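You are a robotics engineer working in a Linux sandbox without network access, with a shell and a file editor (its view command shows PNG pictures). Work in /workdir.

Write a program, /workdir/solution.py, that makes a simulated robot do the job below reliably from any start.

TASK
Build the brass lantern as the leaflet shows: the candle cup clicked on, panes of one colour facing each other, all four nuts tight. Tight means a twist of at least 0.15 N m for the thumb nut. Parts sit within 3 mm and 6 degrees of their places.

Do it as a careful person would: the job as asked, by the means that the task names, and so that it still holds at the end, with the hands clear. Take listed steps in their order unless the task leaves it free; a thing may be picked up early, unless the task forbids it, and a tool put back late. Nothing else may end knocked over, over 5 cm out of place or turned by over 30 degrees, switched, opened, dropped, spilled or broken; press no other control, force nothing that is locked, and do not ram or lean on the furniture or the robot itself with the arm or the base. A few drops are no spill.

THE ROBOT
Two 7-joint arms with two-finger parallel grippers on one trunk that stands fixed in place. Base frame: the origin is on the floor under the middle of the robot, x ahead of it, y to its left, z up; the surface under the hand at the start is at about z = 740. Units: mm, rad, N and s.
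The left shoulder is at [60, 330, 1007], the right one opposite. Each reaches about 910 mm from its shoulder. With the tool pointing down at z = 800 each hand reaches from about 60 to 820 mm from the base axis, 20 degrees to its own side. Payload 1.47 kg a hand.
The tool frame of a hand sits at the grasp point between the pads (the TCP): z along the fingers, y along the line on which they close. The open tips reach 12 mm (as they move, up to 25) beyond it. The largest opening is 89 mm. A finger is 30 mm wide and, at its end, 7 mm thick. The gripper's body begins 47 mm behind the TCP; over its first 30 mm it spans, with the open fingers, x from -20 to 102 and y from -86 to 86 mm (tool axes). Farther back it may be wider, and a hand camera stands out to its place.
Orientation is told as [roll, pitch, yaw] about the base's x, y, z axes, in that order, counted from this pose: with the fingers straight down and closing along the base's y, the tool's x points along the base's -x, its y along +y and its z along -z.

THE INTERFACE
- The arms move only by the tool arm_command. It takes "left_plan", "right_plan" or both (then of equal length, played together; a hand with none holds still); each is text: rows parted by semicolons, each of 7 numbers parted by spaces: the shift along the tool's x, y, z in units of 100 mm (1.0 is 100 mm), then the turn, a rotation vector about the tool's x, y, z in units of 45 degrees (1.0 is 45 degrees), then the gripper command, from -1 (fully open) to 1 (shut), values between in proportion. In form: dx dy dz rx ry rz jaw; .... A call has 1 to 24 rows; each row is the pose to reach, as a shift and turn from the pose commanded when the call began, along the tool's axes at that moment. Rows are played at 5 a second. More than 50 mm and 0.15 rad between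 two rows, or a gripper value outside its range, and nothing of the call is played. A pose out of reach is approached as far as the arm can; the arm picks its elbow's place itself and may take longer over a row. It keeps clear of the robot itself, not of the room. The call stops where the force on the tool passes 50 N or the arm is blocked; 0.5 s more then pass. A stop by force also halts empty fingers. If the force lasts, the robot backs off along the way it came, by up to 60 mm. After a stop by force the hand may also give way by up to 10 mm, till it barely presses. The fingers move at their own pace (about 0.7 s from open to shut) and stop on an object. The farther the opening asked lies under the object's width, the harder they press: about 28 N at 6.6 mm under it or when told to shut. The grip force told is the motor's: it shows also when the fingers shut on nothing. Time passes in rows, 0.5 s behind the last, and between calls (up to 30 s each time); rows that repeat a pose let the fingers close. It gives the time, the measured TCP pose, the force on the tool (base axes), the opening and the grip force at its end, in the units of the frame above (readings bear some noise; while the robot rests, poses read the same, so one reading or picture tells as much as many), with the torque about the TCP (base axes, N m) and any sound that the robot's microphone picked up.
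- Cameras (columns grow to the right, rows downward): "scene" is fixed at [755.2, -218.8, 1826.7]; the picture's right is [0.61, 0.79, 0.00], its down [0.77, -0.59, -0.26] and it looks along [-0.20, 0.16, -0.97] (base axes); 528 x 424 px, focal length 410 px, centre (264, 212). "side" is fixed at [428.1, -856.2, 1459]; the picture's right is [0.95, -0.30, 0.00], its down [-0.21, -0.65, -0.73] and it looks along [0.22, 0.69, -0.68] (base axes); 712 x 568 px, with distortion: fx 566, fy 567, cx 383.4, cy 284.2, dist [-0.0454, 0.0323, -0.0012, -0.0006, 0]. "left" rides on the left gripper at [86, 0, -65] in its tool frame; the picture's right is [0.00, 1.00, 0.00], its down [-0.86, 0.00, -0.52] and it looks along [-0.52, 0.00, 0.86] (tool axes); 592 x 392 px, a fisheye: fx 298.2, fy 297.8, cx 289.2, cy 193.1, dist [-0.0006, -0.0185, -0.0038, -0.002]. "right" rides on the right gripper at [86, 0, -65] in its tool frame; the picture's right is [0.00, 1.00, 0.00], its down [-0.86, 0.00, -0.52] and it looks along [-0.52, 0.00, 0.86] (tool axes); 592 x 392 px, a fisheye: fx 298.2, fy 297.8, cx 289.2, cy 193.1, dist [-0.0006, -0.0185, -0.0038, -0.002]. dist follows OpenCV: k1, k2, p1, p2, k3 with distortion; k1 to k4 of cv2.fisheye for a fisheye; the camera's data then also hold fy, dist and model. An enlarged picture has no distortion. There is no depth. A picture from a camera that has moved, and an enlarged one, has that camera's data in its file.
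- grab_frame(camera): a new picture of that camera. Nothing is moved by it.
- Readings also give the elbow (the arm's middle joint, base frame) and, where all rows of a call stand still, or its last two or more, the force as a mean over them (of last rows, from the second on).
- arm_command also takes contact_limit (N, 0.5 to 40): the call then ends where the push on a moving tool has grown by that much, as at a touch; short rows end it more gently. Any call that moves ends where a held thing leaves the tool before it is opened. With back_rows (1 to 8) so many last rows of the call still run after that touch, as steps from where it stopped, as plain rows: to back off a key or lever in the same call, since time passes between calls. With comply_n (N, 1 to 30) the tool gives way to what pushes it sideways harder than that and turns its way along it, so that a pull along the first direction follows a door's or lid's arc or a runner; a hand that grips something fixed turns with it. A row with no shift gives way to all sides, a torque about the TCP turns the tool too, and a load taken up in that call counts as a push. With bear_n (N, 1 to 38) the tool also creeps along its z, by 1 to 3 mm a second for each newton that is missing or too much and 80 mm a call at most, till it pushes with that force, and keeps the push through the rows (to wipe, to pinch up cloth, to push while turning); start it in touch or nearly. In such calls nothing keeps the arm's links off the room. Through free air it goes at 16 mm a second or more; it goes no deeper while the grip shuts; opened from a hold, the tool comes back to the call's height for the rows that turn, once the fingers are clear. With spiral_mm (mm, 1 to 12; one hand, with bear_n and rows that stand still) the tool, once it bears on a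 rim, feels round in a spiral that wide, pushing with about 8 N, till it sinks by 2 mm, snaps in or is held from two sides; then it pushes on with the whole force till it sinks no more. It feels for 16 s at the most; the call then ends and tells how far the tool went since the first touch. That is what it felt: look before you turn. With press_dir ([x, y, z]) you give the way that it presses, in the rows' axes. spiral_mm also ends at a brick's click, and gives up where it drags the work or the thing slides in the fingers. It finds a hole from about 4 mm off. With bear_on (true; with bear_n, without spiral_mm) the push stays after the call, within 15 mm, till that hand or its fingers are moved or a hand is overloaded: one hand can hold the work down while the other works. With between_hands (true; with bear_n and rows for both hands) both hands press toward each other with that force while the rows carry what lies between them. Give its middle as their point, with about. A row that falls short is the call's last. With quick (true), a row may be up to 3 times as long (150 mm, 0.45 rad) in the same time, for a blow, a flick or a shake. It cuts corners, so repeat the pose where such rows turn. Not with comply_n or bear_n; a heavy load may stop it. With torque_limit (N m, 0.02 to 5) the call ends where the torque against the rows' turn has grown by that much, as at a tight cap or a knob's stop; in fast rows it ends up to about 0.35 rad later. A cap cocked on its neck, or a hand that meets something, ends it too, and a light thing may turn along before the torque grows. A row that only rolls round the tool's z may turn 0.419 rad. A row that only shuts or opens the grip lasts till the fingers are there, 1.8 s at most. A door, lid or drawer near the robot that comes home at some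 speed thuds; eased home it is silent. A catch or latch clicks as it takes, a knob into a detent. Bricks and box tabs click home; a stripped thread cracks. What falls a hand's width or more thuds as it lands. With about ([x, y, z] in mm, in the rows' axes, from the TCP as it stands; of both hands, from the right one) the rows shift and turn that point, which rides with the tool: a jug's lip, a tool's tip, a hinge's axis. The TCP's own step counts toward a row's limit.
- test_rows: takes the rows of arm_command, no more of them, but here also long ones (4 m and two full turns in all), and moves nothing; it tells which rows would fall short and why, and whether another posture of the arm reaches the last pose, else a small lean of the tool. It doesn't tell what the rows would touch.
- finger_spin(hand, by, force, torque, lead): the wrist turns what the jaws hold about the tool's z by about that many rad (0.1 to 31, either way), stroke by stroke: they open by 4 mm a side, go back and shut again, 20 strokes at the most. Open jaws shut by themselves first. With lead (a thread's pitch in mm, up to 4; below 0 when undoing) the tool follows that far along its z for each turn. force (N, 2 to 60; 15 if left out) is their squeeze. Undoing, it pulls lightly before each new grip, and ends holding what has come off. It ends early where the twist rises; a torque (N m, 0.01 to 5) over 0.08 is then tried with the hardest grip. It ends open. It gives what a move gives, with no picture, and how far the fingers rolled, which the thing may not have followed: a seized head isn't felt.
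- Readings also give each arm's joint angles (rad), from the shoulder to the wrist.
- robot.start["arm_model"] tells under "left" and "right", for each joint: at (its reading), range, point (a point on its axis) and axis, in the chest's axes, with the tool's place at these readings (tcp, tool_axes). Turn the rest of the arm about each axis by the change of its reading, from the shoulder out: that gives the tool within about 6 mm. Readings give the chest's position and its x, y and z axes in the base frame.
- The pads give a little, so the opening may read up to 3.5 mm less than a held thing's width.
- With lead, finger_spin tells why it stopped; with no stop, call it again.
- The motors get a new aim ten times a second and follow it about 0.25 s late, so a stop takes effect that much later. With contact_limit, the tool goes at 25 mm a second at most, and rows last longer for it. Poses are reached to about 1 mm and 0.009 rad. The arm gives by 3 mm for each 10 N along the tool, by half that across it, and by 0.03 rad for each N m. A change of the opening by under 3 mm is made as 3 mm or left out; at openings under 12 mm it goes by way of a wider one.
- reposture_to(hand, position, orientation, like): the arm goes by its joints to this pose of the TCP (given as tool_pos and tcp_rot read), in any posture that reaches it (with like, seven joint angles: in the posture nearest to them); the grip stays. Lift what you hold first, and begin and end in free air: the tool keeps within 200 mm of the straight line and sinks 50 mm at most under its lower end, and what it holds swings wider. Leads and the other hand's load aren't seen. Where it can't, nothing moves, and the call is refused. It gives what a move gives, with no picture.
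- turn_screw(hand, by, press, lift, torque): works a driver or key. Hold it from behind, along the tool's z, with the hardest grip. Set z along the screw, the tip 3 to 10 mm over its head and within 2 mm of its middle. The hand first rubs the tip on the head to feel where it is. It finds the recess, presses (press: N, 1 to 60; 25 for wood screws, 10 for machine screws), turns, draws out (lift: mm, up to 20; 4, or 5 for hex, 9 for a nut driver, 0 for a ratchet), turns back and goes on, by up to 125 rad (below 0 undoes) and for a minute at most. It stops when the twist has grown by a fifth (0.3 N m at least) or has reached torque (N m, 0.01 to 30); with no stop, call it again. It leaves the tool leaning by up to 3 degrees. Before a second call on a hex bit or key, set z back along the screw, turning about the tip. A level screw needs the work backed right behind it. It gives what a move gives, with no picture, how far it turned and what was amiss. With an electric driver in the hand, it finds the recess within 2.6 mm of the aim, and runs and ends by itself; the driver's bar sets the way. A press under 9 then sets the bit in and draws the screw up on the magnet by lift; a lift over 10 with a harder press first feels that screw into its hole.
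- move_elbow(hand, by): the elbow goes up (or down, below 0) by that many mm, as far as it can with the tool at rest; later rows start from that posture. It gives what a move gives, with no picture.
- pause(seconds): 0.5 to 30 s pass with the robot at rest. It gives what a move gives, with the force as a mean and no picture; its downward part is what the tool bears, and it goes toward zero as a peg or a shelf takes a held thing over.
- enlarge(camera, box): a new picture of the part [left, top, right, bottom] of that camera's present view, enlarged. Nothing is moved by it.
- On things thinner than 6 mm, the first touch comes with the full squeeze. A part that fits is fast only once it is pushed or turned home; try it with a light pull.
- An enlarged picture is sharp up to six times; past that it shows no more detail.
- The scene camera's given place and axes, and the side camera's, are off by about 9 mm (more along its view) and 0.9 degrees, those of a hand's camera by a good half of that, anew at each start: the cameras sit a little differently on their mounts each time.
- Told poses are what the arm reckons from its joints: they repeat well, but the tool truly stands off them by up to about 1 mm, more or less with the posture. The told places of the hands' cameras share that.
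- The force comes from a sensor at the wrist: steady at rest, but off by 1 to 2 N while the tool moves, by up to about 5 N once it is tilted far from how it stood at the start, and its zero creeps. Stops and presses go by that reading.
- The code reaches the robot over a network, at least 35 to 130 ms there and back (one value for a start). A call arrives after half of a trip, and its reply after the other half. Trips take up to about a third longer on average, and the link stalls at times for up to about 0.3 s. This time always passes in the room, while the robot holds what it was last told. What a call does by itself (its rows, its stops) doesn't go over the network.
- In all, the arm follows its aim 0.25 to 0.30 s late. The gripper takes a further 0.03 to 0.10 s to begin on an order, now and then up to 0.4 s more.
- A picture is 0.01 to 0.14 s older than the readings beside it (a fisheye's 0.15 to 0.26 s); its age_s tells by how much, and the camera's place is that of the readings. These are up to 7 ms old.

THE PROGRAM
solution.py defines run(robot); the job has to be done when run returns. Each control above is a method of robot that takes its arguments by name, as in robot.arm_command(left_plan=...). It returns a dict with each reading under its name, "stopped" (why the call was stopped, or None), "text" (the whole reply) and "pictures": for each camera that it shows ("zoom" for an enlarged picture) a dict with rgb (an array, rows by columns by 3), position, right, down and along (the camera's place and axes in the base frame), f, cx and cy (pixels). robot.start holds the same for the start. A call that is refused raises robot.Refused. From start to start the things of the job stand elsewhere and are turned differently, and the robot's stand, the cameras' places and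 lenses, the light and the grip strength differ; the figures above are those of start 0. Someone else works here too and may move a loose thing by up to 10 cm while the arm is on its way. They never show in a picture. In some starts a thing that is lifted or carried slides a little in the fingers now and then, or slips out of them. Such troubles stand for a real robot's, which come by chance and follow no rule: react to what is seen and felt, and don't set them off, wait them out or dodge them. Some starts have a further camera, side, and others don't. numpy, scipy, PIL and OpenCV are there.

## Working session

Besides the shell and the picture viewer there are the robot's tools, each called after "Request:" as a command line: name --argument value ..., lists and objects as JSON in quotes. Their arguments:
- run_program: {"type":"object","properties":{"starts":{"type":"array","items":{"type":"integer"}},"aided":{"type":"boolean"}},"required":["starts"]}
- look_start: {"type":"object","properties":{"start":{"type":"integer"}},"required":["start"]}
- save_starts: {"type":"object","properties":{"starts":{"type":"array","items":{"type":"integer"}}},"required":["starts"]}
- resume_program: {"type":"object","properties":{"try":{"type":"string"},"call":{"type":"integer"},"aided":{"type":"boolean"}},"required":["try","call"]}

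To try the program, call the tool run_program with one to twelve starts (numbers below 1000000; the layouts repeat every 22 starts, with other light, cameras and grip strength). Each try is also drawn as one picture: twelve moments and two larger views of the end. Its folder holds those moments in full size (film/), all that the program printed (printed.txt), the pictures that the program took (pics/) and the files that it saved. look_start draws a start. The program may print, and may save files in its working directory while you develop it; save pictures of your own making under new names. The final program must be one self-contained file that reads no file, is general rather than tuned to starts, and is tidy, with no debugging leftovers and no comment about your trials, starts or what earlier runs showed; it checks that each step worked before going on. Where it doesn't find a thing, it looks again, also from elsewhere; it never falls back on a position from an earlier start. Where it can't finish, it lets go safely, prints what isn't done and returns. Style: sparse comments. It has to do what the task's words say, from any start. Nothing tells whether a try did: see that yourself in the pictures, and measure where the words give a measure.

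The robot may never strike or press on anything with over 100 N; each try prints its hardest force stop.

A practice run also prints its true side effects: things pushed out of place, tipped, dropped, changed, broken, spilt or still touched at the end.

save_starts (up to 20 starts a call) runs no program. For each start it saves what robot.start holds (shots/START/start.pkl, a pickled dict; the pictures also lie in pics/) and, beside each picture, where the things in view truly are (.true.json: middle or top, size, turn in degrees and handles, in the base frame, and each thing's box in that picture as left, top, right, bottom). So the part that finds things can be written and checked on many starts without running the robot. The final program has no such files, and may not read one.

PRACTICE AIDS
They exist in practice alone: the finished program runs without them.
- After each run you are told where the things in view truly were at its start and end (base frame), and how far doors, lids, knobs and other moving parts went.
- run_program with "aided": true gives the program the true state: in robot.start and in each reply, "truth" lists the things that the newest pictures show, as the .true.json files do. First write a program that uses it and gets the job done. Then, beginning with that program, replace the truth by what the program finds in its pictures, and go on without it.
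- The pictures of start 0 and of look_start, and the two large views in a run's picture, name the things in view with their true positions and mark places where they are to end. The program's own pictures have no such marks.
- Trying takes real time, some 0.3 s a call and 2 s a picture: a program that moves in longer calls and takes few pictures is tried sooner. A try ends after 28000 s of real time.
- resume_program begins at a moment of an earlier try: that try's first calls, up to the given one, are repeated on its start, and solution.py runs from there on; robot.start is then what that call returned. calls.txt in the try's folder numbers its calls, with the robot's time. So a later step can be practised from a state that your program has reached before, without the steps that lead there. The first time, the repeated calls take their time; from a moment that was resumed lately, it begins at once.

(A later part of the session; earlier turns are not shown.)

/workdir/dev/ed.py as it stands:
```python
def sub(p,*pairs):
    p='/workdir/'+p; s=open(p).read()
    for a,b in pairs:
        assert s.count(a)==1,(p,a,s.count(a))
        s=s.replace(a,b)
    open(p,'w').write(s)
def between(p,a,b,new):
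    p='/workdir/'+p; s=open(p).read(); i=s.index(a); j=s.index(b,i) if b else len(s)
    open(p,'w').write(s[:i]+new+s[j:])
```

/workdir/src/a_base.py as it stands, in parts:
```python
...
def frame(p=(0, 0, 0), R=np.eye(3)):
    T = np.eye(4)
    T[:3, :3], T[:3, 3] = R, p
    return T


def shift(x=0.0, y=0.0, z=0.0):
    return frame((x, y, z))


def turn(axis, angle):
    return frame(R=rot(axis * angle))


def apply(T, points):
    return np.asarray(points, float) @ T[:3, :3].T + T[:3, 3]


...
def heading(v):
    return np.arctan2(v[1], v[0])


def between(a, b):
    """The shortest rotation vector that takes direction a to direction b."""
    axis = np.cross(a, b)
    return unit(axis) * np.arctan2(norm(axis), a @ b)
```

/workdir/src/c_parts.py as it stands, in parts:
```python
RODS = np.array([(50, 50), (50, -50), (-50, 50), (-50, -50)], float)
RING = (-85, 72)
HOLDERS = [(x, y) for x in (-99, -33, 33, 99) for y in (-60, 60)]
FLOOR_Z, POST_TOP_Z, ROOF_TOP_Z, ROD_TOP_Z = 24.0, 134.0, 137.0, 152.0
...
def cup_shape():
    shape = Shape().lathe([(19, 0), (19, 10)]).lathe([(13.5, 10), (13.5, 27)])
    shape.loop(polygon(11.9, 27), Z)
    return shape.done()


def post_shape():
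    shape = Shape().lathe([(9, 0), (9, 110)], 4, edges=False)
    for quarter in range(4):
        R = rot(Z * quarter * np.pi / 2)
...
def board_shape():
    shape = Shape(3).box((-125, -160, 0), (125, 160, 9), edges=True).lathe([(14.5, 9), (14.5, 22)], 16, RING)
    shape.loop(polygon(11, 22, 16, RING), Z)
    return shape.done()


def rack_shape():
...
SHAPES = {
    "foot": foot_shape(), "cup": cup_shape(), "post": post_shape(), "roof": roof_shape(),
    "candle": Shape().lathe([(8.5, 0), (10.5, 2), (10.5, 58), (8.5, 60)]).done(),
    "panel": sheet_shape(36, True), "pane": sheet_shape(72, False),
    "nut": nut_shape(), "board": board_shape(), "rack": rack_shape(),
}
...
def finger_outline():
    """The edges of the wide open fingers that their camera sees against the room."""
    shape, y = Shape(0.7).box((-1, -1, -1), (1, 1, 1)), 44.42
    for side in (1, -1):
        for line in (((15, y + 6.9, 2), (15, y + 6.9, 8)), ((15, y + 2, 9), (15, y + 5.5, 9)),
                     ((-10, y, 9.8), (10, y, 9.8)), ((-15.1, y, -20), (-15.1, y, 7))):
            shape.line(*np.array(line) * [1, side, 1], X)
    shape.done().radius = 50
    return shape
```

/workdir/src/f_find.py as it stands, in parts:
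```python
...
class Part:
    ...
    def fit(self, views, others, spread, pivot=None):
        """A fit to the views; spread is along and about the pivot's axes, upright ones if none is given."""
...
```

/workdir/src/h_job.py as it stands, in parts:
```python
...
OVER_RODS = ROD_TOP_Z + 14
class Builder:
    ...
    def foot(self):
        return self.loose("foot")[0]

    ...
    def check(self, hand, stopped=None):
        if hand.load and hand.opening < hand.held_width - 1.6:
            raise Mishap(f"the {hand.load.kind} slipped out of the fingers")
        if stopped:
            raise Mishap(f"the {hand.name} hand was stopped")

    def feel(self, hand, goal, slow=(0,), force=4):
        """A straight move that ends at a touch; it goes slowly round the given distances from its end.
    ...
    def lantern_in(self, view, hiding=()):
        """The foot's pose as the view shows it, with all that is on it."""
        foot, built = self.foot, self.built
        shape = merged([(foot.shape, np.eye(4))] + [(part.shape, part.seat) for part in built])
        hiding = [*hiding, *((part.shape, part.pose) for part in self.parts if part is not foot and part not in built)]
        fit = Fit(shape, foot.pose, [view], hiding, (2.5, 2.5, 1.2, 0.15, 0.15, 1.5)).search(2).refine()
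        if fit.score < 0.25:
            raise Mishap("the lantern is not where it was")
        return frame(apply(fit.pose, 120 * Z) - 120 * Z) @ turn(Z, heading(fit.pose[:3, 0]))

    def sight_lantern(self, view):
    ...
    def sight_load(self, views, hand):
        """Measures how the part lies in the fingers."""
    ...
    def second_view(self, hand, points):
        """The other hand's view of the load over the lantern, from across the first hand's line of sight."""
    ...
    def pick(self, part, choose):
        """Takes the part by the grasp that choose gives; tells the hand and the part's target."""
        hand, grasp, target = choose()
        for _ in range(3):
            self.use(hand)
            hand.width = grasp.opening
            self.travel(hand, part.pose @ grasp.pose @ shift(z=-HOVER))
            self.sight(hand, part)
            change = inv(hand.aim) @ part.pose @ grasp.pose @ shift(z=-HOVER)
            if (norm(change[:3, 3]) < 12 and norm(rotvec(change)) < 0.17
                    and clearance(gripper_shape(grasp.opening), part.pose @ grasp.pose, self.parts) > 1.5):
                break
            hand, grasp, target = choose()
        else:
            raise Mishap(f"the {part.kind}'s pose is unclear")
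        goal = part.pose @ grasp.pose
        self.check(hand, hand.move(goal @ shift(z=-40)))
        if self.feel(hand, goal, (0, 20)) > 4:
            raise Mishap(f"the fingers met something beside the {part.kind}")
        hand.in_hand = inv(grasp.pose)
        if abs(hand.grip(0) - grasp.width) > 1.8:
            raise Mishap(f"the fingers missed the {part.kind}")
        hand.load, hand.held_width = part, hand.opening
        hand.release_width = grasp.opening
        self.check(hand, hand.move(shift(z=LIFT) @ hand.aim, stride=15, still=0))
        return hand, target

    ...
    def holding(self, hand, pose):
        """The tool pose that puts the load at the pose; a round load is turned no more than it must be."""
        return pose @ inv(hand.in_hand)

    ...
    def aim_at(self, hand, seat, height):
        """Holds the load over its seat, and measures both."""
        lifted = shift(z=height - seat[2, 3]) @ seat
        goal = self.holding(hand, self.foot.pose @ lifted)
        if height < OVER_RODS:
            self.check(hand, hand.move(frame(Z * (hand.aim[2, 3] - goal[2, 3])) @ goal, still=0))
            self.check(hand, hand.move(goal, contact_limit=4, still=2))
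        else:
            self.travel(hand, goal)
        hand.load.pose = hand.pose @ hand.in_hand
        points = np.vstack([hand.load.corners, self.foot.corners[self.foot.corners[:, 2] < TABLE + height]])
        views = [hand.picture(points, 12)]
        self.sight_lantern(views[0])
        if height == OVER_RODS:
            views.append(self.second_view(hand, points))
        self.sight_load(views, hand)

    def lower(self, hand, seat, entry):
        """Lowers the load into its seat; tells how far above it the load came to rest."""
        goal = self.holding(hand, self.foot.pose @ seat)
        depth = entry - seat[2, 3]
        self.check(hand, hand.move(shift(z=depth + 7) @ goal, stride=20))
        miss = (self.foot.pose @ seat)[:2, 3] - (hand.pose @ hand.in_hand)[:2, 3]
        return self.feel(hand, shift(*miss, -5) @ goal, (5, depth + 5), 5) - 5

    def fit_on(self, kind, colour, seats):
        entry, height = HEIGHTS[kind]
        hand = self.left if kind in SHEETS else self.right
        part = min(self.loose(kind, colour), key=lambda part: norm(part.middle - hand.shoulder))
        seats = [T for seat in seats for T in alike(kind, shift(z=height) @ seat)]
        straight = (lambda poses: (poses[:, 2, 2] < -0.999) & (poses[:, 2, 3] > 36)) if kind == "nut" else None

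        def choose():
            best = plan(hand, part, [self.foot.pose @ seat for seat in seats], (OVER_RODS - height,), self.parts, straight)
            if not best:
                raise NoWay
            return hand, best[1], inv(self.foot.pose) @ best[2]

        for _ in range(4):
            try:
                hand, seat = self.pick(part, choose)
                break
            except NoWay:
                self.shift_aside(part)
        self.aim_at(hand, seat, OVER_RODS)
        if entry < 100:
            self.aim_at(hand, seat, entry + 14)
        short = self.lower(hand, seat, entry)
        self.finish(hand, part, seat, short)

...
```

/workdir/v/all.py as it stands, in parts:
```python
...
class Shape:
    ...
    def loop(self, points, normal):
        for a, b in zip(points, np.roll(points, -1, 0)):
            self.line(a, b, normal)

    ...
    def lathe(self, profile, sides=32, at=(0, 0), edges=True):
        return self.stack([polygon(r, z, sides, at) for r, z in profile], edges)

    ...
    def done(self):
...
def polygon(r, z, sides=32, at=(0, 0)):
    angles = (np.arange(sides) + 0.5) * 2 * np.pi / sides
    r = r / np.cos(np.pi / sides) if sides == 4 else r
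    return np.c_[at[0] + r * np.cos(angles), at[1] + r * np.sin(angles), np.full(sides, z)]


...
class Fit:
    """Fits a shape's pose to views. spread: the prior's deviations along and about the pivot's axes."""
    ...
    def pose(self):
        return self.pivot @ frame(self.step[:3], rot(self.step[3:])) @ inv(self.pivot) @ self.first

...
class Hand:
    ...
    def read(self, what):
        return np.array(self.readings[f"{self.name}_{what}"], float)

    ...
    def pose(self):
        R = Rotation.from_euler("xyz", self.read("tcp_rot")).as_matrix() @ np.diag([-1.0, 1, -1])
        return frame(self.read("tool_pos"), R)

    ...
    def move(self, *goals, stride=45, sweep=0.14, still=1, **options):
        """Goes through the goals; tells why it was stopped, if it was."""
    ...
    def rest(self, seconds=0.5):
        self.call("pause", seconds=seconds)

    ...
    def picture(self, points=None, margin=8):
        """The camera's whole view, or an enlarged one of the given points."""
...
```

```bash
cd /workdir; cat > /tmp/p.py <<'E'
exec(open('/workdir/dev/ed.py').read())
sub('src/c_parts.py',
 ("((15, y + 2, 9), (15, y + 5.5, 9)),","((15, y + 2, 9.7), (15, y + 5.5, 9.7)),"),
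 ("((-10, y, 9.8), (10, y, 9.8))","((-10, y, 10.5), (10, y, 10.5))"),
 ("    return shape.done()\n\n\n\n\ndef finger_outline","    return shape.done()\n\n\ndef finger_outline"),
 ("    shape.loop(polygon(11, 22, 16, RING), Z)\n","    shape.loop(polygon(11, 22, 16, RING), Z)\n    for at in PEGS:\n        shape.lathe([(3, 9), (3, 45)], 4, at, edges=False)\n"),
 ("RING = (-85, 72)\n","RING, PEGS = (-85, 72), list(product((5, 75), (67, 133)))\n"))
sub('src/a_base.py',("def between(a, b):",'''def upright(T, height=0.0):
    """The pose without its tilt, taken out about the point at that height."""
    return frame(apply(T, height * Z) - height * Z) @ turn(Z, heading(T[:3, 0]))


def between(a, b):'''))
sub('src/h_job.py',
 ("Fit(shape, foot.pose, [view], hiding, (2.5, 2.5, 1.2, 0.15, 0.15, 1.5))","Fit(shape, upright(foot.pose, 100), [view], hiding, (2.5, 2.5, 1.2, 0.3, 0.3, 1.5))"),
 ("        return frame(apply(fit.pose, 120 * Z) - 120 * Z) @ turn(Z, heading(fit.pose[:3, 0]))\n","        return fit.pose\n"),
 ("            views.append(self.second_view(hand, points))\n        self.sight_load(views, hand)\n","            self.sight_load(views + [self.second_view(hand, points)], hand)\n"),
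 ("        views = [hand.picture(points, 12)]\n","        views = [hand.picture(points, 12)]\n"))
between('src/h_job.py','    def lower(self','    def fit_on','''    def lower(self, hand, seat, entry):
        """Lowers the load into its seat; tells how far above it the load came to rest."""
        depth = entry - seat[2, 3]
        mouth = self.foot.pose @ shift(z=depth) @ seat
        self.check(hand, hand.move(shift(z=7) @ self.holding(hand, mouth), stride=20))
        miss = mouth[:2, 3] - (hand.pose @ hand.in_hand)[:2, 3]
        goal = shift(*miss, -depth) @ self.holding(hand, mouth)
        for _ in range(3):
            short = self.feel(hand, shift(z=4) @ goal, (depth - 4,), 12) + 4
            if short < 6 or short > depth - 4:
                break
        return short if short >= 6 else self.feel(hand, shift(z=-5) @ goal, (0, 8), 5) - 5

''')
sub('src/h_job.py',("""        self.aim_at(hand, seat, OVER_RODS)
        if entry < 100:
            self.aim_at(hand, seat, entry + 14)
        short = self.lower(hand, seat, entry)
""","""        for _ in range(3):
            self.aim_at(hand, seat, OVER_RODS)
            if entry < 100:
                self.aim_at(hand, seat, entry + 14)
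            short = self.lower(hand, seat, entry)
            if short < entry - height - 4:
                break
"""))
E
python3 /tmp/p.py; grep -n 'in_hand\|resting(kind, 0, yaw' src/f_find.py; python3 - <<'E'
exec(open('/workdir/dev/off.py').read())
print(SHAPES['board'].middle)
E
dev/build.sh e3
```

```text
49:        return [resting(kind, 0, yaw) for yaw in range(-20, 21, 2)]
[ 0.   0.  22.5]
1477 solution.py
```

Request:
run_program --starts '[0,1,6,2]' --aided true

```text
start 0: the program ran to its end; ended at 346 s after 172 calls; force stops 0; side effects: none; picture: runs/009_start0/film.png
truly, at the start (base frame, mm): lantern foot middle [699.0, -69.0, 816.0], turned 142.0 degrees; short candle middle [612.0, -229.0, 779.0], turned 161.0 degrees; corner post middle [720.0, -293.0, 804.0], turned -90.0 degrees; pierced panel middle [552.0, 132.0, 767.0], turned -84.0 degrees; orange pane middle [537.0, 251.0, 785.0], turned -84.0 degrees; corner post middle [720.0, -227.0, 804.0], turned -90.0 degrees; pierced panel middle [617.0, 139.0, 767.0], turned -84.0 degrees; blue pane middle [606.0, 259.0, 785.0], turned -84.0 degrees; corner post middle [650.0, -227.0, 804.0], turned -90.0 degrees; pierced panel middle [683.0, 146.0, 767.0], turned -84.0 degrees; orange pane middle [668.0, 265.0, 785.0], turned -84.0 degrees; corner post middle [650.0, -293.0, 804.0], turned -90.0 degrees; pierced panel middle [748.0, 154.0, 767.0], turned -84.0 degrees; blue pane middle [733.0, 273.0, 785.0], turned -84.0 degrees; domed roof middle [588.0, -437.0, 786.0], turned 176.0 degrees; candle cup middle [531.0, -258.0, 762.0], turned -16.0 degrees
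truly, at the end (base frame, mm): lantern foot middle [568.0, -39.0, 816.0], turned 139.0 degrees; short candle middle [568.0, -39.0, 806.0], turned -150.0 degrees; corner post middle [498.0, -44.0, 819.0], turned -43.0 degrees; pierced panel middle [531.0, -6.0, 782.0], turned -130.0 degrees; orange pane middle [537.0, 253.0, 785.0], turned -84.0 degrees; corner post middle [574.0, -110.0, 819.0], turned -42.0 degrees; pierced panel middle [536.0, -77.0, 782.0], turned -41.0 degrees; blue pane middle [606.0, 260.0, 785.0], turned -84.0 degrees; corner post middle [639.0, -34.0, 819.0], turned -36.0 degrees; pierced panel middle [606.0, -73.0, 782.0], turned -131.0 degrees; orange pane middle [668.0, 266.0, 785.0], turned -84.0 degrees; corner post middle [563.0, 32.0, 819.0], turned -40.0 degrees; pierced panel middle [747.0, 153.0, 767.0], turned -84.0 degrees; blue pane middle [734.0, 272.0, 785.0], turned -84.0 degrees; domed roof middle [588.0, -437.0, 786.0], turned 176.0 degrees; candle cup middle [568.0, -39.0, 778.0], turned 3.0 degrees
Mishap("the panel can't be gripped")

start 1: the program ran to its end; ended at 219 s after 111 calls; force stops 0; side effects: lamp post0 is still touched; picture: runs/009_start1/film.png
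truly, at the start (base frame, mm): lantern foot middle [692.0, -4.0, 816.0], turned 44.0 degrees; short candle middle [605.0, -163.0, 779.0], turned 134.0 degrees; corner post middle [720.0, -243.0, 804.0], turned -90.0 degrees; pierced panel middle [544.0, 196.0, 767.0], turned -93.0 degrees; orange pane middle [547.0, 316.0, 785.0], turned -93.0 degrees; corner post middle [720.0, -177.0, 804.0], turned -90.0 degrees; pierced panel middle [609.0, 193.0, 767.0], turned -93.0 degrees; blue pane middle [616.0, 313.0, 785.0], turned -93.0 degrees; corner post middle [650.0, -177.0, 804.0], turned -90.0 degrees; pierced panel middle [675.0, 190.0, 767.0], turned -93.0 degrees; orange pane middle [679.0, 310.0, 785.0], turned -93.0 degrees; corner post middle [650.0, -243.0, 804.0], turned -90.0 degrees; pierced panel middle [741.0, 187.0, 767.0], turned -93.0 degrees; blue pane middle [745.0, 307.0, 785.0], turned -93.0 degrees; domed roof middle [682.0, -357.0, 786.0], turned -113.0 degrees; candle cup middle [544.0, -155.0, 762.0], turned 163.0 degrees
truly, at the end (base frame, mm): lantern foot middle [568.0, -1.0, 816.0], turned 44.0 degrees; short candle middle [568.0, 0.0, 806.0], turned 162.0 degrees; corner post middle [497.0, 1.0, 825.0], turned -46.0 degrees; pierced panel middle [544.0, 196.0, 767.0], turned -93.0 degrees; orange pane middle [547.0, 316.0, 785.0], turned -93.0 degrees; corner post middle [720.0, -177.0, 804.0], turned -90.0 degrees; pierced panel middle [609.0, 193.0, 767.0], turned -93.0 degrees; blue pane middle [616.0, 313.0, 785.0], turned -93.0 degrees; corner post middle [638.0, -2.0, 819.0], turned -46.0 degrees; pierced panel middle [675.0, 190.0, 767.0], turned -93.0 degrees; orange pane middle [679.0, 310.0, 785.0], turned -93.0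 degrees; corner post middle [569.0, 70.0, 819.0], turned -46.0 degrees; pierced panel middle [741.0, 187.0, 767.0], turned -93.0 degrees; blue pane middle [745.0, 307.0, 785.0], turned -93.0 degrees; domed roof middle [682.0, -357.0, 786.0], turned -113.0 degrees; candle cup middle [568.0, -1.0, 778.0], turned 177.0 degrees
Refused('plan must be text of numbers, spaces and semicolons')

start 6: the program ran to its end; ended at 520 s after 257 calls; force stops 0; side effects: lamp roof is still touched; picture: runs/009_start6/film.png
truly, at the start (base frame, mm): lantern foot middle [666.0, 116.0, 816.0], turned -161.0 degrees; short candle middle [601.0, -139.0, 779.0], turned 112.0 degrees; corner post middle [712.0, -139.0, 804.0], turned -87.0 degrees; pierced panel middle [537.0, 301.0, 767.0], turned -93.0 degrees; orange pane middle [542.0, 421.0, 785.0], turned -93.0 degrees; corner post middle [708.0, -73.0, 804.0], turned -87.0 degrees; pierced panel middle [603.0, 298.0, 767.0], turned -93.0 degrees; blue pane middle [611.0, 418.0, 785.0], turned -93.0 degrees; corner post middle [638.0, -77.0, 804.0], turned -87.0 degrees; pierced panel middle [669.0, 295.0, 767.0], turned -93.0 degrees; orange pane middle [673.0, 414.0, 785.0], turned -93.0 degrees; corner post middle [642.0, -143.0, 804.0], turned -87.0 degrees; pierced panel middle [735.0, 291.0, 767.0], turned -93.0 degrees; blue pane middle [739.0, 411.0, 785.0], turned -93.0 degrees; domed roof middle [700.0, -350.0, 786.0], turned 170.0 degrees; candle cup middle [573.0, -67.0, 762.0], turned 157.0 degrees
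truly, at the end (base frame, mm): lantern foot middle [575.0, 59.0, 816.0], turned 178.0 degrees; short candle middle [575.0, 59.0, 806.0], turned 140.0 degrees; corner post middle [526.0, 111.0, 819.0], turned -90.0 degrees; pierced panel middle [577.0, 110.0, 782.0], turned -1.0 degrees; orange pane middle [525.0, 61.0, 836.0], turned 88.0 degrees; corner post middle [524.0, 11.0, 819.0], turned -93.0 degrees; pierced panel middle [525.0, 61.0, 782.0], turned 88.0 degrees; blue pane middle [576.0, 109.0, 836.0], turned 178.0 degrees; corner post middle [624.0, 8.0, 819.0], turned -92.0 degrees; pierced panel middle [574.0, 9.0, 782.0], turned -2.0 degrees; orange pane middle [625.0, 58.0, 836.0], turned 89.0 degrees; corner post middle [626.0, 108.0, 819.0], turned -93.0 degrees; pierced panel middle [625.0, 57.0, 782.0], turned -91.0 degrees; blue pane middle [574.0, 9.0, 836.0], turned 178.0 degrees; domed roof middle [575.0, 60.0, 944.0], turned 179.0 degrees; candle cup middle [575.0, 59.0, 778.0], turned 141.0 degrees
Mishap('the lantern is not where it was')

start 2: the program ran to its end; ended at 101 s after 41 calls; force stops 0; side effects: none; picture: runs/009_start2/film.png
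truly, at the start (base frame, mm): lantern foot middle [679.0, 33.0, 816.0], turned 89.0 degrees; short candle middle [685.0, -206.0, 779.0], turned 0.0 degrees; corner post middle [720.0, -193.0, 804.0], turned -90.0 degrees; pierced panel middle [539.0, 249.0, 767.0], turned -94.0 degrees; orange pane middle [546.0, 369.0, 785.0], turned -94.0 degrees; corner post middle [720.0, -127.0, 804.0], turned -90.0 degrees; pierced panel middle [605.0, 245.0, 767.0], turned -94.0 degrees; blue pane middle [615.0, 364.0, 785.0], turned -94.0 degrees; corner post middle [650.0, -127.0, 804.0], turned -90.0 degrees; pierced panel middle [671.0, 240.0, 767.0], turned -94.0 degrees; orange pane middle [677.0, 360.0, 785.0], turned -94.0 degrees; corner post middle [650.0, -193.0, 804.0], turned -90.0 degrees; pierced panel middle [737.0, 236.0, 767.0], turned -94.0 degrees; blue pane middle [743.0, 356.0, 785.0], turned -94.0 degrees; domed roof middle [686.0, -450.0, 784.0], turned -68.0 degrees; candle cup middle [560.0, -130.0, 762.0], turned -90.0 degrees
truly, at the end (base frame, mm): lantern foot middle [571.0, 8.0, 816.0], turned 73.0 degrees; short candle middle [685.0, -206.0, 779.0], turned 0.0 degrees; corner post middle [720.0, -193.0, 804.0], turned -90.0 degrees; pierced panel middle [539.0, 249.0, 767.0], turned -94.0 degrees; orange pane middle [546.0, 369.0, 785.0], turned -94.0 degrees; corner post middle [720.0, -127.0, 804.0], turned -90.0 degrees; pierced panel middle [605.0, 245.0, 767.0], turned -94.0 degrees; blue pane middle [615.0, 364.0, 785.0], turned -94.0 degrees; corner post middle [650.0, -127.0, 804.0], turned -90.0 degrees; pierced panel middle [671.0, 240.0, 767.0], turned -94.0 degrees; orange pane middle [677.0, 360.0, 785.0], turned -94.0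 degrees; corner post middle [650.0, -193.0, 804.0], turned -90.0 degrees; pierced panel middle [737.0, 236.0, 767.0], turned -94.0 degrees; blue pane middle [743.0, 356.0, 785.0], turned -94.0 degrees; domed roof middle [686.0, -450.0, 784.0], turned -68.0 degrees; candle cup middle [559.0, -127.0, 762.0], turned -90.0 degrees
Mishap('the cup slipped out of the fingers')
```

```bash
cd /workdir; echo ---6; tail -22 runs/009_start6/log.txt | cut -c1-260; echo ---2; tail -22 runs/009_start2/log.txt | cut -c1-260;  echo ---1; tail -30 runs/009_start1/log.txt | cut -c1-260
```

```text
---6
  !! lantern_in the lantern is not where it was
  lantern [573.6, 59.5, 740.7] R[0.0, -0.0, -1.5] score 0.18 step [-1.1, 0.5, 0.0] [0.01, -0.01, 0.12] truth d[-0.4, -0.1, 0.7] yaw 178.0 tilt 0 z[740.0, 892.0]
Traceback (most recent call last):
  File "solution.py", line 1475, in run
    b.fit_on(*step); save(b,i)
    ~~~~~~~~^^^^^^^
  File "solution.py", line 1338, in fit_on
    self.aim_at(hand, seat, OVER_RODS)
    ~~~~~~~~~~~^^^^^^^^^^^^^^^^^^^^^^^
  File "solution.py", line 1301, in aim_at
    self.sight_lantern(views[0])
    ~~~~~~~~~~~~~~~~~~^^^^^^^^^^
  File "solution.py", line 1148, in sight_lantern
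    self.foot.pose = self.lantern_in(view)
                     ~~~~~~~~~~~~~~~^^^^^^
  File "solution.py", line 1409, in g
    try: r=f(self,*a,**k)
           ~^^^^^^^^^^^^^
  File "solution.py", line 1144, in lantern_in
    raise Mishap("the lantern is not where it was")
<run_path>.Mishap: the lantern is not where it was

---2
  #39 98s/124 r arm_c n8 {'contact_limit': 4} -> [558.0, -130.6, 786.9] F[0.3, -0.1, -0.4] T[0.01, 0.03, -0.01] op41.1/0.1 q[-0.2, 0.7, -0.0] 
  feel -> -0.45515052380568816 2.9s
  #40 99s/127 r arm_c n1  -> [558.1, -130.6, 787.0] F[0.5, -0.4, -0.2] T[-0.01, 0.01, 0.0] op26.9/27.3 q[-0.2, 0.7, -0.0] 
  #41 101s/129 r arm_c n3  -> [558.2, -131.1, 822.7] F[0.2, 0.2, -0.5] T[-0.04, 0.02, -0.01] op0.0/16.7 q[-0.2, 0.8, -0.0] ['stopped in row 3 (right hand): the held thing left the tool; the commanded pose is now the measured one']
  !! pick the cup slipped out of the fingers
Traceback (most recent call last):
  File "solution.py", line 1475, in run
    b.fit_on(*step); save(b,i)
    ~~~~~~~~^^^^^^^
  File "solution.py", line 1333, in fit_on
    hand, seat = self.pick(part, choose)
                 ~~~~~~~~~^^^^^^^^^^^^^^
  File "solution.py", line 1409, in g
    try: r=f(self,*a,**k)
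           ~^^^^^^^^^^^^^
  File "solution.py", line 1201, in pick
    self.check(hand, hand.move(shift(z=LIFT) @ hand.aim, stride=15, still=0))
    ~~~~~~~~~~^^^^^^^^^^^^^^^^^^^^^^^^^^^^^^^^^^^^^^^^^^^^^^^^^^^^^^^^^^^^^^^
  File "solution.py", line 1080, in check
    raise Mishap(f"the {hand.load.kind} slipped out of the fingers")
<run_path>.Mishap: the cup slipped out of the fingers

---1
    b.fit_on(*step); save(b,i)
    ~~~~~~~~^^^^^^^
  File "solution.py", line 1341, in fit_on
    short = self.lower(hand, seat, entry)
  File "solution.py", line 1409, in g
    try: r=f(self,*a,**k)
           ~^^^^^^^^^^^^^
  File "solution.py", line 1313, in lower
    short = self.feel(hand, shift(z=4) @ goal, (depth - 4,), 12) + 4
            ~~~~~~~~~^^^^^^^^^^^^^^^^^^^^^^^^^^^^^^^^^^^^^^^^^^^
  File "solution.py", line 1409, in g
    try: r=f(self,*a,**k)
           ~^^^^^^^^^^^^^
  File "solution.py", line 1096, in feel
    hand.play(poses[:24], contact_limit=force)
    ~~~~~~~~~^^^^^^^^^^^^^^^^^^^^^^^^^^^^^^^^^
  File "solution.py", line 596, in play
    stopped = self.call("arm_command", **self.rows(poses), **options)["stopped"]
              ~~~~~~~~~^^^^^^^^^^^^^^^^^^^^^^^^^^^^^^^^^^^^^^^^^^^^^^
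  File "solution.py", line 1374, in _logged
    r=_call(self,control,**k); NCALL[0]+=1
  File "solution.py", line 525, in call
    reply = getattr(self.robot, control)(**arguments)
           ~~~~~~~~~~~~^^
Refused: plan must be text of numbers, spaces and semicolons
```

View /workdir/runs/009_start6/film.png

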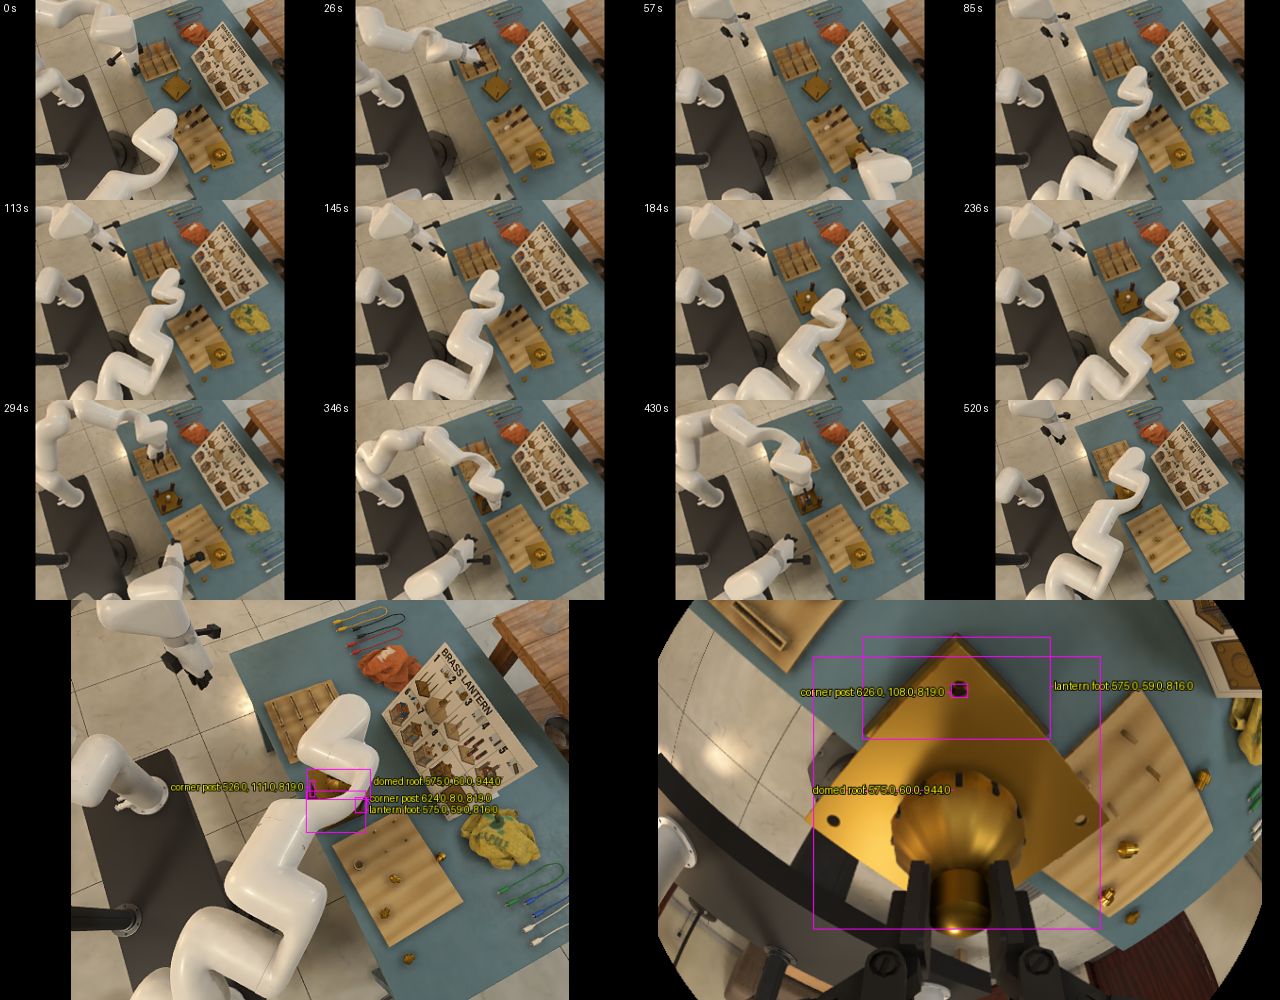

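```bash
cd /workdir; sed -n '/saved 1 /,$p' runs/009_start6/log.txt | grep -v 'alone\|n1  ->\|^    \|File' | grep 'limit\|load\|lower\|plan\|saved\|sight' | grep -v "limit': 4" | cut -c1-215 | sed 's/arm_c //; s/contact_limit/cl/' | head -130
```

```text
=== saved 1 call 71 time 151.8 real 199
  plan right post [641.9, -142.1, 804.5] ('cost 0.31', '[-3.8, 0.0, 106.4] R[177.3, 0.0, 31.3]', 32, 'pick', [190.82, 0.43, -0.45], [0.34, 0.02, -0.94], 'place', [66.74, 0.84, -0.93], [0.34, -0.01, -0.94]) 0.1s
  sight post [640.9, -142.4, 748.9] R[0.0, 0.2, 3.3] scores [0.59] truth d[-0.9, 0.6, -0.1] yaw -87.0 tilt 0 z[749.0, 859.0]
  load score 0.59 step [-1.21, 0.03, -0.46] [-0.29, -0.06, -0.0] doubt [0.11, 0.05, 0.11] [0.11, 0.09, 0.25]
  #82 173s/231 r n8 {'cl': 12} -> [622.1, 108.4, 874.6] F[-1.7, -1.5, 0.9] T[-0.16, 0.08, 0.03] op18.0/28.0 q[-0.4, 0.9, 1.0] 
  #83 175s/233 r n4 {'cl': 5} -> [622.0, 108.2, 870.1] F[-0.2, 0.0, 0.4] T[-0.06, 0.03, 0.02] op18.0/27.7 q[-0.4, 0.8, 1.0] ['stopped in row 4']
  lower -> -0.13985533793945137 15.2s
=== saved 2 call 85 time 177.5 real 236
  plan right post [638.2, -76.5, 804.3] ('cost 0.03', '[0.0, 1.0, 107.1] R[124.7, -124.7, 5.4]', 32, 'pick', [107.11, 0.9, -0.43], [0.09, 0.0, -1.0], 'place', [77.3, 1.01, -0.61], [0.08, -0.0, -1.0]) 0.0s
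  sight post [637.4, -76.4, 749.1] R[0.2, 0.1, 93.2] scores [0.78] truth d[-0.5, 0.6, 0.1] yaw -87.0 tilt 0 z[749.0, 859.0]
  load score 0.59 step [-2.03, -0.01, -0.83] [-0.24, 0.27, -0.07] doubt [0.1, 0.04, 0.09] [0.06, 0.1, 0.26]
  #96 198s/274 r n8 {'cl': 12} -> [623.7, 8.4, 874.8] F[-3.0, -1.9, 1.5] T[-0.18, -0.03, 0.01] op18.0/27.4 q[-0.2, 1.0, 0.7] 
  #97 199s/276 r n4 {'cl': 5} -> [623.5, 8.4, 870.7] F[-0.7, -0.1, 0.6] T[-0.03, -0.02, 0.01] op18.0/27.7 q[-0.2, 1.0, 0.7] ['stopped in row 4']
  lower -> -0.03206199755116579 17.1s
=== saved 3 call 99 time 201.9 real 279
  plan right post [711.8, -138.1, 804.2] ('cost 0.03', '[-1.0, 0.0, 107.1] R[179.8, 0.0, 7.9]', 32, 'pick', [62.57, 1.0, -0.21], [0.09, 0.01, -1.0], 'place', [88.59, 1.0, -0.84], [0.08, -0.0, -1.0]) 0.0s
  sight post [711.0, -138.4, 749.1] R[0.0, 0.2, 3.3] scores [0.69] truth d[-0.9, 0.6, 0.1] yaw -87.0 tilt 0 z[749.0, 859.0]
  load score 0.61 step [-1.77, 0.05, -1.1] [-0.32, 0.23, -0.1] doubt [0.1, 0.05, 0.11] [0.08, 0.1, 0.24]
  #110 223s/313 r n8 {'cl': 12} -> [525.4, 110.9, 875.5] F[-2.7, -2.5, 1.5] T[-0.17, -0.02, 0.01] op18.0/27.3 q[-0.2, 1.0, 0.9] 
  #111 224s/317 r n4 {'cl': 5} -> [525.6, 111.1, 870.0] F[-2.8, -2.8, 1.3] T[-0.15, -0.07, 0.01] op18.0/28.2 q[-0.2, 1.0, 0.9] ['stopped in row 4']
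  lower -> -0.7163839104337271 18.1s
=== saved 4 call 113 time 227.2 real 320
  plan right post [707.9, -72.2, 804.4] ('cost 0.03', '[-1.0, 0.0, 107.1] R[179.8, 0.0, 7.9]', 32, 'pick', [43.04, 1.07, -0.36], [0.09, 0.01, -1.0], 'place', [155.65, 0.86, -0.73], [0.08, -0.0, -1.0]) 0.0s
  sight post [707.0, -72.4, 749.2] R[0.0, 0.1, 3.3] scores [0.76] truth d[-0.9, 0.6, 0.2] yaw -87.0 tilt 0 z[749.0, 859.0]
  load score 0.60 step [-0.56, 0.01, -1.29] [-0.27, 0.1, -0.09] doubt [0.13, 0.05, 0.12] [0.08, 0.12, 0.27]
  #124 248s/356 r n8 {'cl': 12} -> [522.3, 11.1, 874.4] F[-2.1, -2.5, 1.5] T[-0.08, -0.01, 0.0] op18.0/27.3 q[-0.2, 0.9, 0.8] 
  #125 250s/359 r n4 {'cl': 5} -> [522.2, 10.8, 870.3] F[-0.5, -0.6, 0.7] T[-0.07, -0.06, 0.01] op18.0/28.2 q[-0.2, 0.9, 0.8] ['stopped in row 4']
  lower -> -0.05600047512698847 15.8s
=== saved 5 call 127 time 252.6 real 361
  plan left panel [537.0, 301.7, 766.7] ('cost 0.05', '[0.0, 0.0, 48.6] R[0.0, 180.0, 0.0]', 17, 'pick', [255.22, 0.59, -1.55], [0.03, 0.01, -1.0], 'place', [161.29, 0.81, 0.37], [-0.0, -0.0, -1.0]) 0.0s
  sight panel [537.6, 301.2, 749.3] R[-1.5, -0.7, 86.3] scores [0.57] truth d[0.1, 0.4, 0.3] yaw -93.0 tilt 0 z[749.0, 785.0]
  load score 0.66 step [-0.07, 0.16, 0.98] [-0.04, -0.08, -0.07] doubt [0.09, 0.07, 0.07] [0.16, 0.14, 0.14]
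  #141 285s/412 l n8 {'cl': 12} -> [575.0, 109.5, 818.5] F[-0.1, 0.4, -0.8] T[-0.07, -0.02, 0.0] op3.3/25.3 q[-0.6, 0.9, 0.8] 
  #142 286s/414 l n4 {'cl': 5} -> [575.3, 109.5, 813.9] F[-0.2, 0.4, 0.3] T[-0.06, -0.02, 0.0] op3.3/25.8 q[-0.6, 0.9, 0.8] ['stopped in row 4']
  lower -> 0.3118287696753219 14.5s
=== saved 6 call 144 time 289.6 real 418
  plan left panel [600.3, 298.3, 765.1] ('cost 0.08', '[0.0, 0.0, 48.6] R[180.0, 0.0, 0.0]', 17, 'pick', [156.36, 0.88, 1.57], [-0.09, -0.01, -1.0], 'place', [185.85, 0.76, -1.07], [0.0, -0.0, -1.0]) 0.0s
  sight panel [602.4, 299.5, 749.8] R[3.9, 3.2, 86.9] scores [0.55] truth d[0.8, 1.3, 0.7] yaw -93.0 tilt 0 z[749.0, 785.0]
  load score 0.56 step [-1.27, 0.14, -0.69] [-0.23, -0.73, 0.04] doubt [0.24, 0.08, 0.27] [0.15, 0.4, 0.13]
  #157 318s/460 l n8 {'cl': 12} -> [525.5, 60.4, 815.6] F[-0.5, -0.2, -0.2] T[-0.04, -0.03, 0.0] op3.3/25.4 q[-0.9, 1.1, -0.5] 
  #158 320s/462 l n4 {'cl': 5} -> [525.6, 60.0, 814.0] F[-0.3, 0.2, 0.2] T[-0.02, -0.02, -0.02] op3.3/25.3 q[-0.9, 1.1, -0.5] ['stopped in row 3']
  lower -> 1.9399497484731931 13.4s
=== saved 7 call 160 time 322.8 real 468
  plan left panel [667.2, 294.6, 767.3] ('cost 0.06', '[0.0, 0.0, 48.6] R[0.0, 180.0, 0.0]', 17, 'pick', [96.35, 0.99, -1.56], [-0.07, 0.0, -1.0], 'place', [117.51, 0.89, 0.53], [-0.0, -0.0, -1.0]) 0.0s
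  sight panel [666.5, 294.9, 749.3] R[3.3, 3.6, 86.8] scores [0.72] truth d[-1.1, -0.0, 0.2] yaw -93.0 tilt 0 z[749.0, 785.0]
  load score 0.58 step [0.7, 0.19, -0.31] [0.46, 0.02, -0.14] doubt [0.09, 0.07, 0.09] [0.15, 0.17, 0.11]
  #171 346s/504 l n8 {'cl': 12} -> [572.1, 9.6, 816.5] F[-0.3, 0.2, -0.5] T[-0.04, -0.06, 0.0] op3.3/24.7 q[-0.8, 1.1, 1.0] 
  #172 347s/507 l n4 {'cl': 5} -> [572.8, 9.3, 813.5] F[-0.1, 0.2, 0.0] T[-0.08, -0.09, -0.01] op3.3/25.5 q[-0.8, 1.1, 1.0] ['stopped in row 4']
  lower -> 0.42419856835996317 14.0s
=== saved 8 call 174 time 350.6 real 513
  plan left panel [737.1, 291.5, 765.6] ('cost 0.09', '[0.0, 0.0, 48.6] R[0.0, 180.0, 0.0]', 17, 'pick', [76.73, 0.83, -1.56], [0.11, -0.01, -0.99], 'place', [96.53, 0.94, -1.15], [0.0, -0.0, -1.0]) 0.0s
  sight panel [735.6, 293.2, 749.4] R[-5.9, -4.1, 85.5] scores [0.52] truth d[-1.4, 2.7, 0.3] yaw -93.0 tilt 0 z[749.0, 785.0]
  load score 0.54 step [2.38, 0.08, -1.8] [0.01, -1.04, 0.09] doubt [0.16, 0.07, 0.14] [0.15, 0.25, 0.1]
  #185 374s/548 l n8 {'cl': 12} -> [624.5, 60.2, 813.8] F[0.0, 0.0, -0.9] T[-0.01, -0.01, -0.01] op3.3/25.0 q[-1.0, 1.2, -0.7] 
  #186 375s/551 l n4 {'cl': 5} -> [625.7, 60.4, 811.7] F[-0.5, -0.1, 0.4] T[0.05, -0.07, 0.0] op3.3/25.3 q[-1.0, 1.2, -0.6] ['stopped in row 4']
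  lower -> 1.0917034071578708 14.9s
=== saved 9 call 188 time 378.2 real 555
  plan left pane [610.3, 418.0, 783.4] ('cost 0.17', '[0.0, 0.0, 76.6] R[180.0, 0.0, 0.0]', 17, 'pick', [147.01, 0.92, 1.38], [-0.06, 0.0, -1.0], 'place', [149.89, 0.96, 0.37], [-0.0, -0.0, -1.0]) 0.1s
  sight pane [608.1, 417.8, 748.8] R[2.8, 2.7, 86.9] scores [0.74] truth d[0.3, -0.3, -0.3] yaw -93.0 tilt 3 z[749.0, 822.0]
  load score 0.75 step [-0.77, 0.21, -1.73] [0.1, -0.15, -0.22] doubt [0.12, 0.08, 0.11] [0.1, 0.16, 0.12]
  #200 404s/591 l n7 {'cl': 12} -> [576.4, 109.5, 879.2] F[-0.3, 0.1, -0.2] T[-0.02, -0.05, -0.01] op3.3/25.3 q[-0.7, 1.1, 0.8] 
  #201 406s/593 l n4 {'cl': 5} -> [576.4, 109.1, 876.0] F[-0.3, 0.1, 0.4] T[0.0, -0.03, 0.0] op3.3/25.3 q[-0.7, 1.1, 0.8] ['stopped in row 4']
  lower -> 0.5778931886685026 10.9s
=== saved 10 call 203 time 408.9 real 597
  plan left pane [539.8, 421.2, 784.2] ('cost 0.14', '[0.0, 0.0, 76.6] R[180.0, 0.0, 0.0]', 17, 'pick', [242.95, 0.67, 1.26], [0.04, -0.01, -1.0], 'place', [174.06, 0.92, -1.07], [0.0, -0.0, -1.0]) 0.1s
  sight pane [537.7, 420.4, 748.9] R[0.9, 1.5, 87.0] scores [0.69] truth d[-2.4, -1.4, -0.1] yaw -93.0 tilt 3 z[749.0, 822.0]
  load score 0.67 step [0.55, 0.2, -0.49] [0.04, 0.02, -0.07] doubt [0.23, 0.07, 0.24] [0.09, 0.27, 0.1]
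  #215 434s/629 l n7 {'cl': 12} -> [525.2, 62.0, 880.1] F[-0.5, 0.0, -0.4] T[-0.01, -0.09, 0.0] op3.3/24.9 q[-0.7, 1.1, -0.6] 
  #216 435s/632 l n4 {'cl': 5} -> [525.4, 61.8, 877.5] F[-0.3, 0.1, 0.3] T[0.03, -0.06, 0.0] op3.3/24.9 q[-0.7, 1.1, -0.6] ['stopped in row 4']
  lower -> 1.0030461249156284 11.9s
=== saved 11 call 218 time 438.3 real 635
  plan left pane [739.0, 411.3, 783.4] ('cost 0.17', '[0.0, 0.0, 76.6] R[180.0, 0.0, 0.0]', 17, 'pick', [52.41, 1.03, 1.39], [0.05, 0.0, -1.0], 'place', [107.12, 1.03, 0.53], [-0.0, -0.0, -1.0]) 0.1s
  sight pane [737.6, 410.2, 749.1] R[-2.3, -2.2, 87.2] scores [0.74] truth d[-0.2, -0.7, 0.0] yaw -93.0 tilt 4 z[749.0, 821.0]
  load score 0.72 step [-0.1, 0.2, -2.2] [0.2, -0.01, -0.19] doubt [0.09, 0.07, 0.1] [0.09, 0.14, 0.1]
  #230 465s/672 l n7 {'cl': 12} -> [572.7, 8.9, 878.2] F[0.1, -0.1, -0.4] T[0.01, 0.0, 0.0] op3.3/24.9 q[-0.7, 1.2, 0.9] 
  #231 466s/676 l n4 {'cl': 5} -> [573.0, 8.7, 874.8] F[0.0, 0.4, 0.4] T[-0.07, -0.1, 0.01] op3.3/25.2 q[-0.7, 1.2, 0.9] ['stopped in row 4']
  lower -> 0.0918326484254548 15.8s
=== saved 12 call 233 time 468.9 real 680
  plan left pane [673.0, 414.3, 782.3] ('cost 0.19', '[0.0, 0.0, 76.6] R[180.0, 0.0, 0.0]', 17, 'pick', [113.85, 0.87, 1.37], [0.04, -0.0, -1.0], 'place', [86.54, 1.08, -1.15], [0.0, 0.0, -1.0]) 0.1s
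  sight pane [670.1, 413.5, 749.2] R[-2.5, -0.5, 87.3] scores [0.68] truth d[-0.1, -0.7, 0.2] yaw -93.0 tilt 3 z[749.0, 822.0]
  load score 0.66 step [-0.84, 0.11, -0.31] [0.01, 0.81, 0.07] doubt [0.16, 0.07, 0.14] [0.09, 0.2, 0.09]
  #245 495s/719 l n7 {'cl': 12} -> [624.8, 56.6, 880.3] F[0.0, -0.1, -0.5] T[0.01, -0.02, 0.0] op3.3/24.8 q[-0.9, 1.4, -0.7] 
  #246 496s/722 l n4 {'cl': 5} -> [625.1, 56.7, 877.7] F[-0.2, 0.1, 0.2] T[-0.05, -0.04, -0.01] op3.3/25.3 q[-0.9, 1.4, -0.7] ['stopped in row 3']
  lower -> 0.9055434512113409 13.4s
=== saved 13 call 248 time 499.3 real 725
  plan right roof [699.8, -348.8, 786.4] ('cost 0.04', '[0.0, 0.0, 74.0] R[166.3, -68.9, 0.0]', 38, 'pick', [80.29, 1.0, 0.63], [-0.0, -0.0, -1.0], 'place', [48.3, 1.32, 0.11], [-0.0, -0.0, -1.0]) 0.2s
  sight roof [699.2, -349.8, 749.4] R[0.1, 0.1, 79.9] scores [0.69] truth d[-0.7, 0.2, 0.4] yaw 170.0 tilt 0 z[749.0, 823.0]
```

```bash
cd /workdir; sed -n '/saved 3 /,/Traceback/p' runs/009_start1/log.txt | cut -c1-235; echo; sed -n '/saved 8 /,/Traceback/p' runs/009_start0/log.txt | cut -c1-235; grep 'lower\|saved' runs/009_start0/log.txt | tr '\n' ' '
```

```text
=== saved 3 call 99 time 198.8 real 255
  plan right post [719.9, -243.6, 805.6] ('cost 0.00', '[0.0, 0.0, 107.1] R[180.0, 0.0, 0.0]', 32, 'pick', [53.46, 1.13, -0.12], [0.01, 0.0, -1.0], 'place', [163.9, 0.92, 0.12], [0.0, 0.0, -1.0]) 0.0s
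  #100 202s/259 r arm_c n11  -> [717.7, -244.1, 911.4] F[-0.4, 0.1, -0.1] T[-0.01, -0.05, -0.01] op31.9/0.0 q[-0.0, 1.3, 0.1] 
  sight post [720.4, -242.7, 749.2] R[0.2, -0.1, 0.2] scores [0.67] truth d[0.3, 0.1, 0.2] yaw -90.0 tilt 0 z[749.0, 859.0]
  #102 203s/261 r arm_c n2  -> [719.1, -242.9, 895.2] F[-0.1, 0.3, -0.4] T[-0.02, -0.04, -0.01] op31.9/0.0 q[-0.0, 1.2, 0.1] 
  #103 206s/264 r arm_c n8 {'contact_limit': 4} -> [718.4, -242.7, 855.1] F[-0.5, 0.5, -0.4] T[-0.05, -0.08, 0.0] op31.9/0.0 q[-0.0, 1.2, 0.1] 
  feel -> -1.2466855786717672 2.4s
  #104 206s/266 r arm_c n1  -> [719.3, -242.9, 855.3] F[0.1, -0.3, -0.2] T[-0.02, -0.05, -0.01] op18.1/28.6 q[-0.0, 1.2, 0.1] 
  #105 208s/267 r arm_c n3  -> [718.8, -242.8, 890.9] F[-0.5, -0.2, -0.9] T[0.05, -0.09, -0.02] op18.1/28.2 q[-0.0, 1.2, 0.1] 
  pick -> ('right', '[0.0, -0.0, 107.1] R[180.0, 0.0, 0.0]') 11.9s
  #106 212s/273 r arm_c n16  -> [498.9, 0.8, 1014.4] F[-0.4, 0.0, -0.3] T[0.02, -0.06, 0.0] op18.1/27.4 q[-0.1, 1.3, -0.1] 
  lantern [568.4, 0.0, 740.3] R[0.1, -0.1, 43.7] score 0.69 step [-0.7, 0.6, 0.0] [0.16, -0.08, -0.06] truth d[1.0, 0.3, 0.3] yaw 44.0 tilt 0 z[740.0, 892.0]
  lantern [569.8, -1.6, 741.1] R[-0.1, -0.5, 43.8] score 0.66 step [0.9, -1.5, 0.9] [0.06, -0.48, 0.04] truth d[0.3, 0.8, 0.3] yaw 44.0 tilt 0 z[740.0, 892.0]
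  load score 0.67 step [-0.28, 0.05, -0.48] [-0.18, 0.64, 0.12] doubt [0.09, 0.04, 0.1] [0.07, 0.11, 0.26]
     alone 0.65 bottom diff [0.34, -0.01, -0.27] ry -0.02
     alone 0.70 bottom diff [0.36, -0.35, -0.66] ry 0.18
  #109 213s/277 r arm_c n2  -> [498.6, 2.3, 1006.7] F[-0.3, 0.4, -0.2] T[-0.06, -0.05, -0.01] op18.1/27.7 q[-0.1, 1.3, -0.1] 
  #110 219s/286 r arm_c n8 {'contact_limit': 12} -> [497.6, 0.4, 876.9] F[1.3, -2.0, 1.4] T[-0.12, -0.3, -0.02] op18.1/27.8 q[-0.1, 1.0, -0.0] 
  feel -> 2.112761528639051 8.9s
Traceback (most recent call last):

=== saved 8 call 172 time 346.1 real 481
  plan left panel [748.2, 154.5, 767.8] None 0.2s
  plan right panel [748.2, 154.5, 767.8] None 0.0s
  plan right panel [748.2, 154.5, 767.8] None 0.0s
  !! pick the panel can't be gripped
Traceback (most recent call last):
=== saved foot call 35 time 90.9 real 113   lower -> 1.7251051257267624 4.7s === saved 0 call 54 time 125.1 real 159   lower -> 0.27138363080301176 5.2s === saved 1 call 71 time 153.8 real 201   lower -> 0.21476061482563935 12.6s === saved 2 call 85 time 179.9 real 237   lower -> 0.06741367908626295 13.3s === saved 3 call 99 time 205.7 real 276   lower -> 0.07816949090477454 15.7s === saved 4 call 113 time 231.3 real 314   lower -> -0.3175602822651147 16.1s === saved 5 call 127 time 256.8 real 352   lower -> 1.1467804287550498 14.1s === saved 6 call 143 time 290.7 real 397   lower -> 1.4285570573765334 15.7s === saved 7 call 158 time 319.9 real 439   lower -> 0.5600787137321461 17.7s === saved 8 call 172 time 346.1 real 481 
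```

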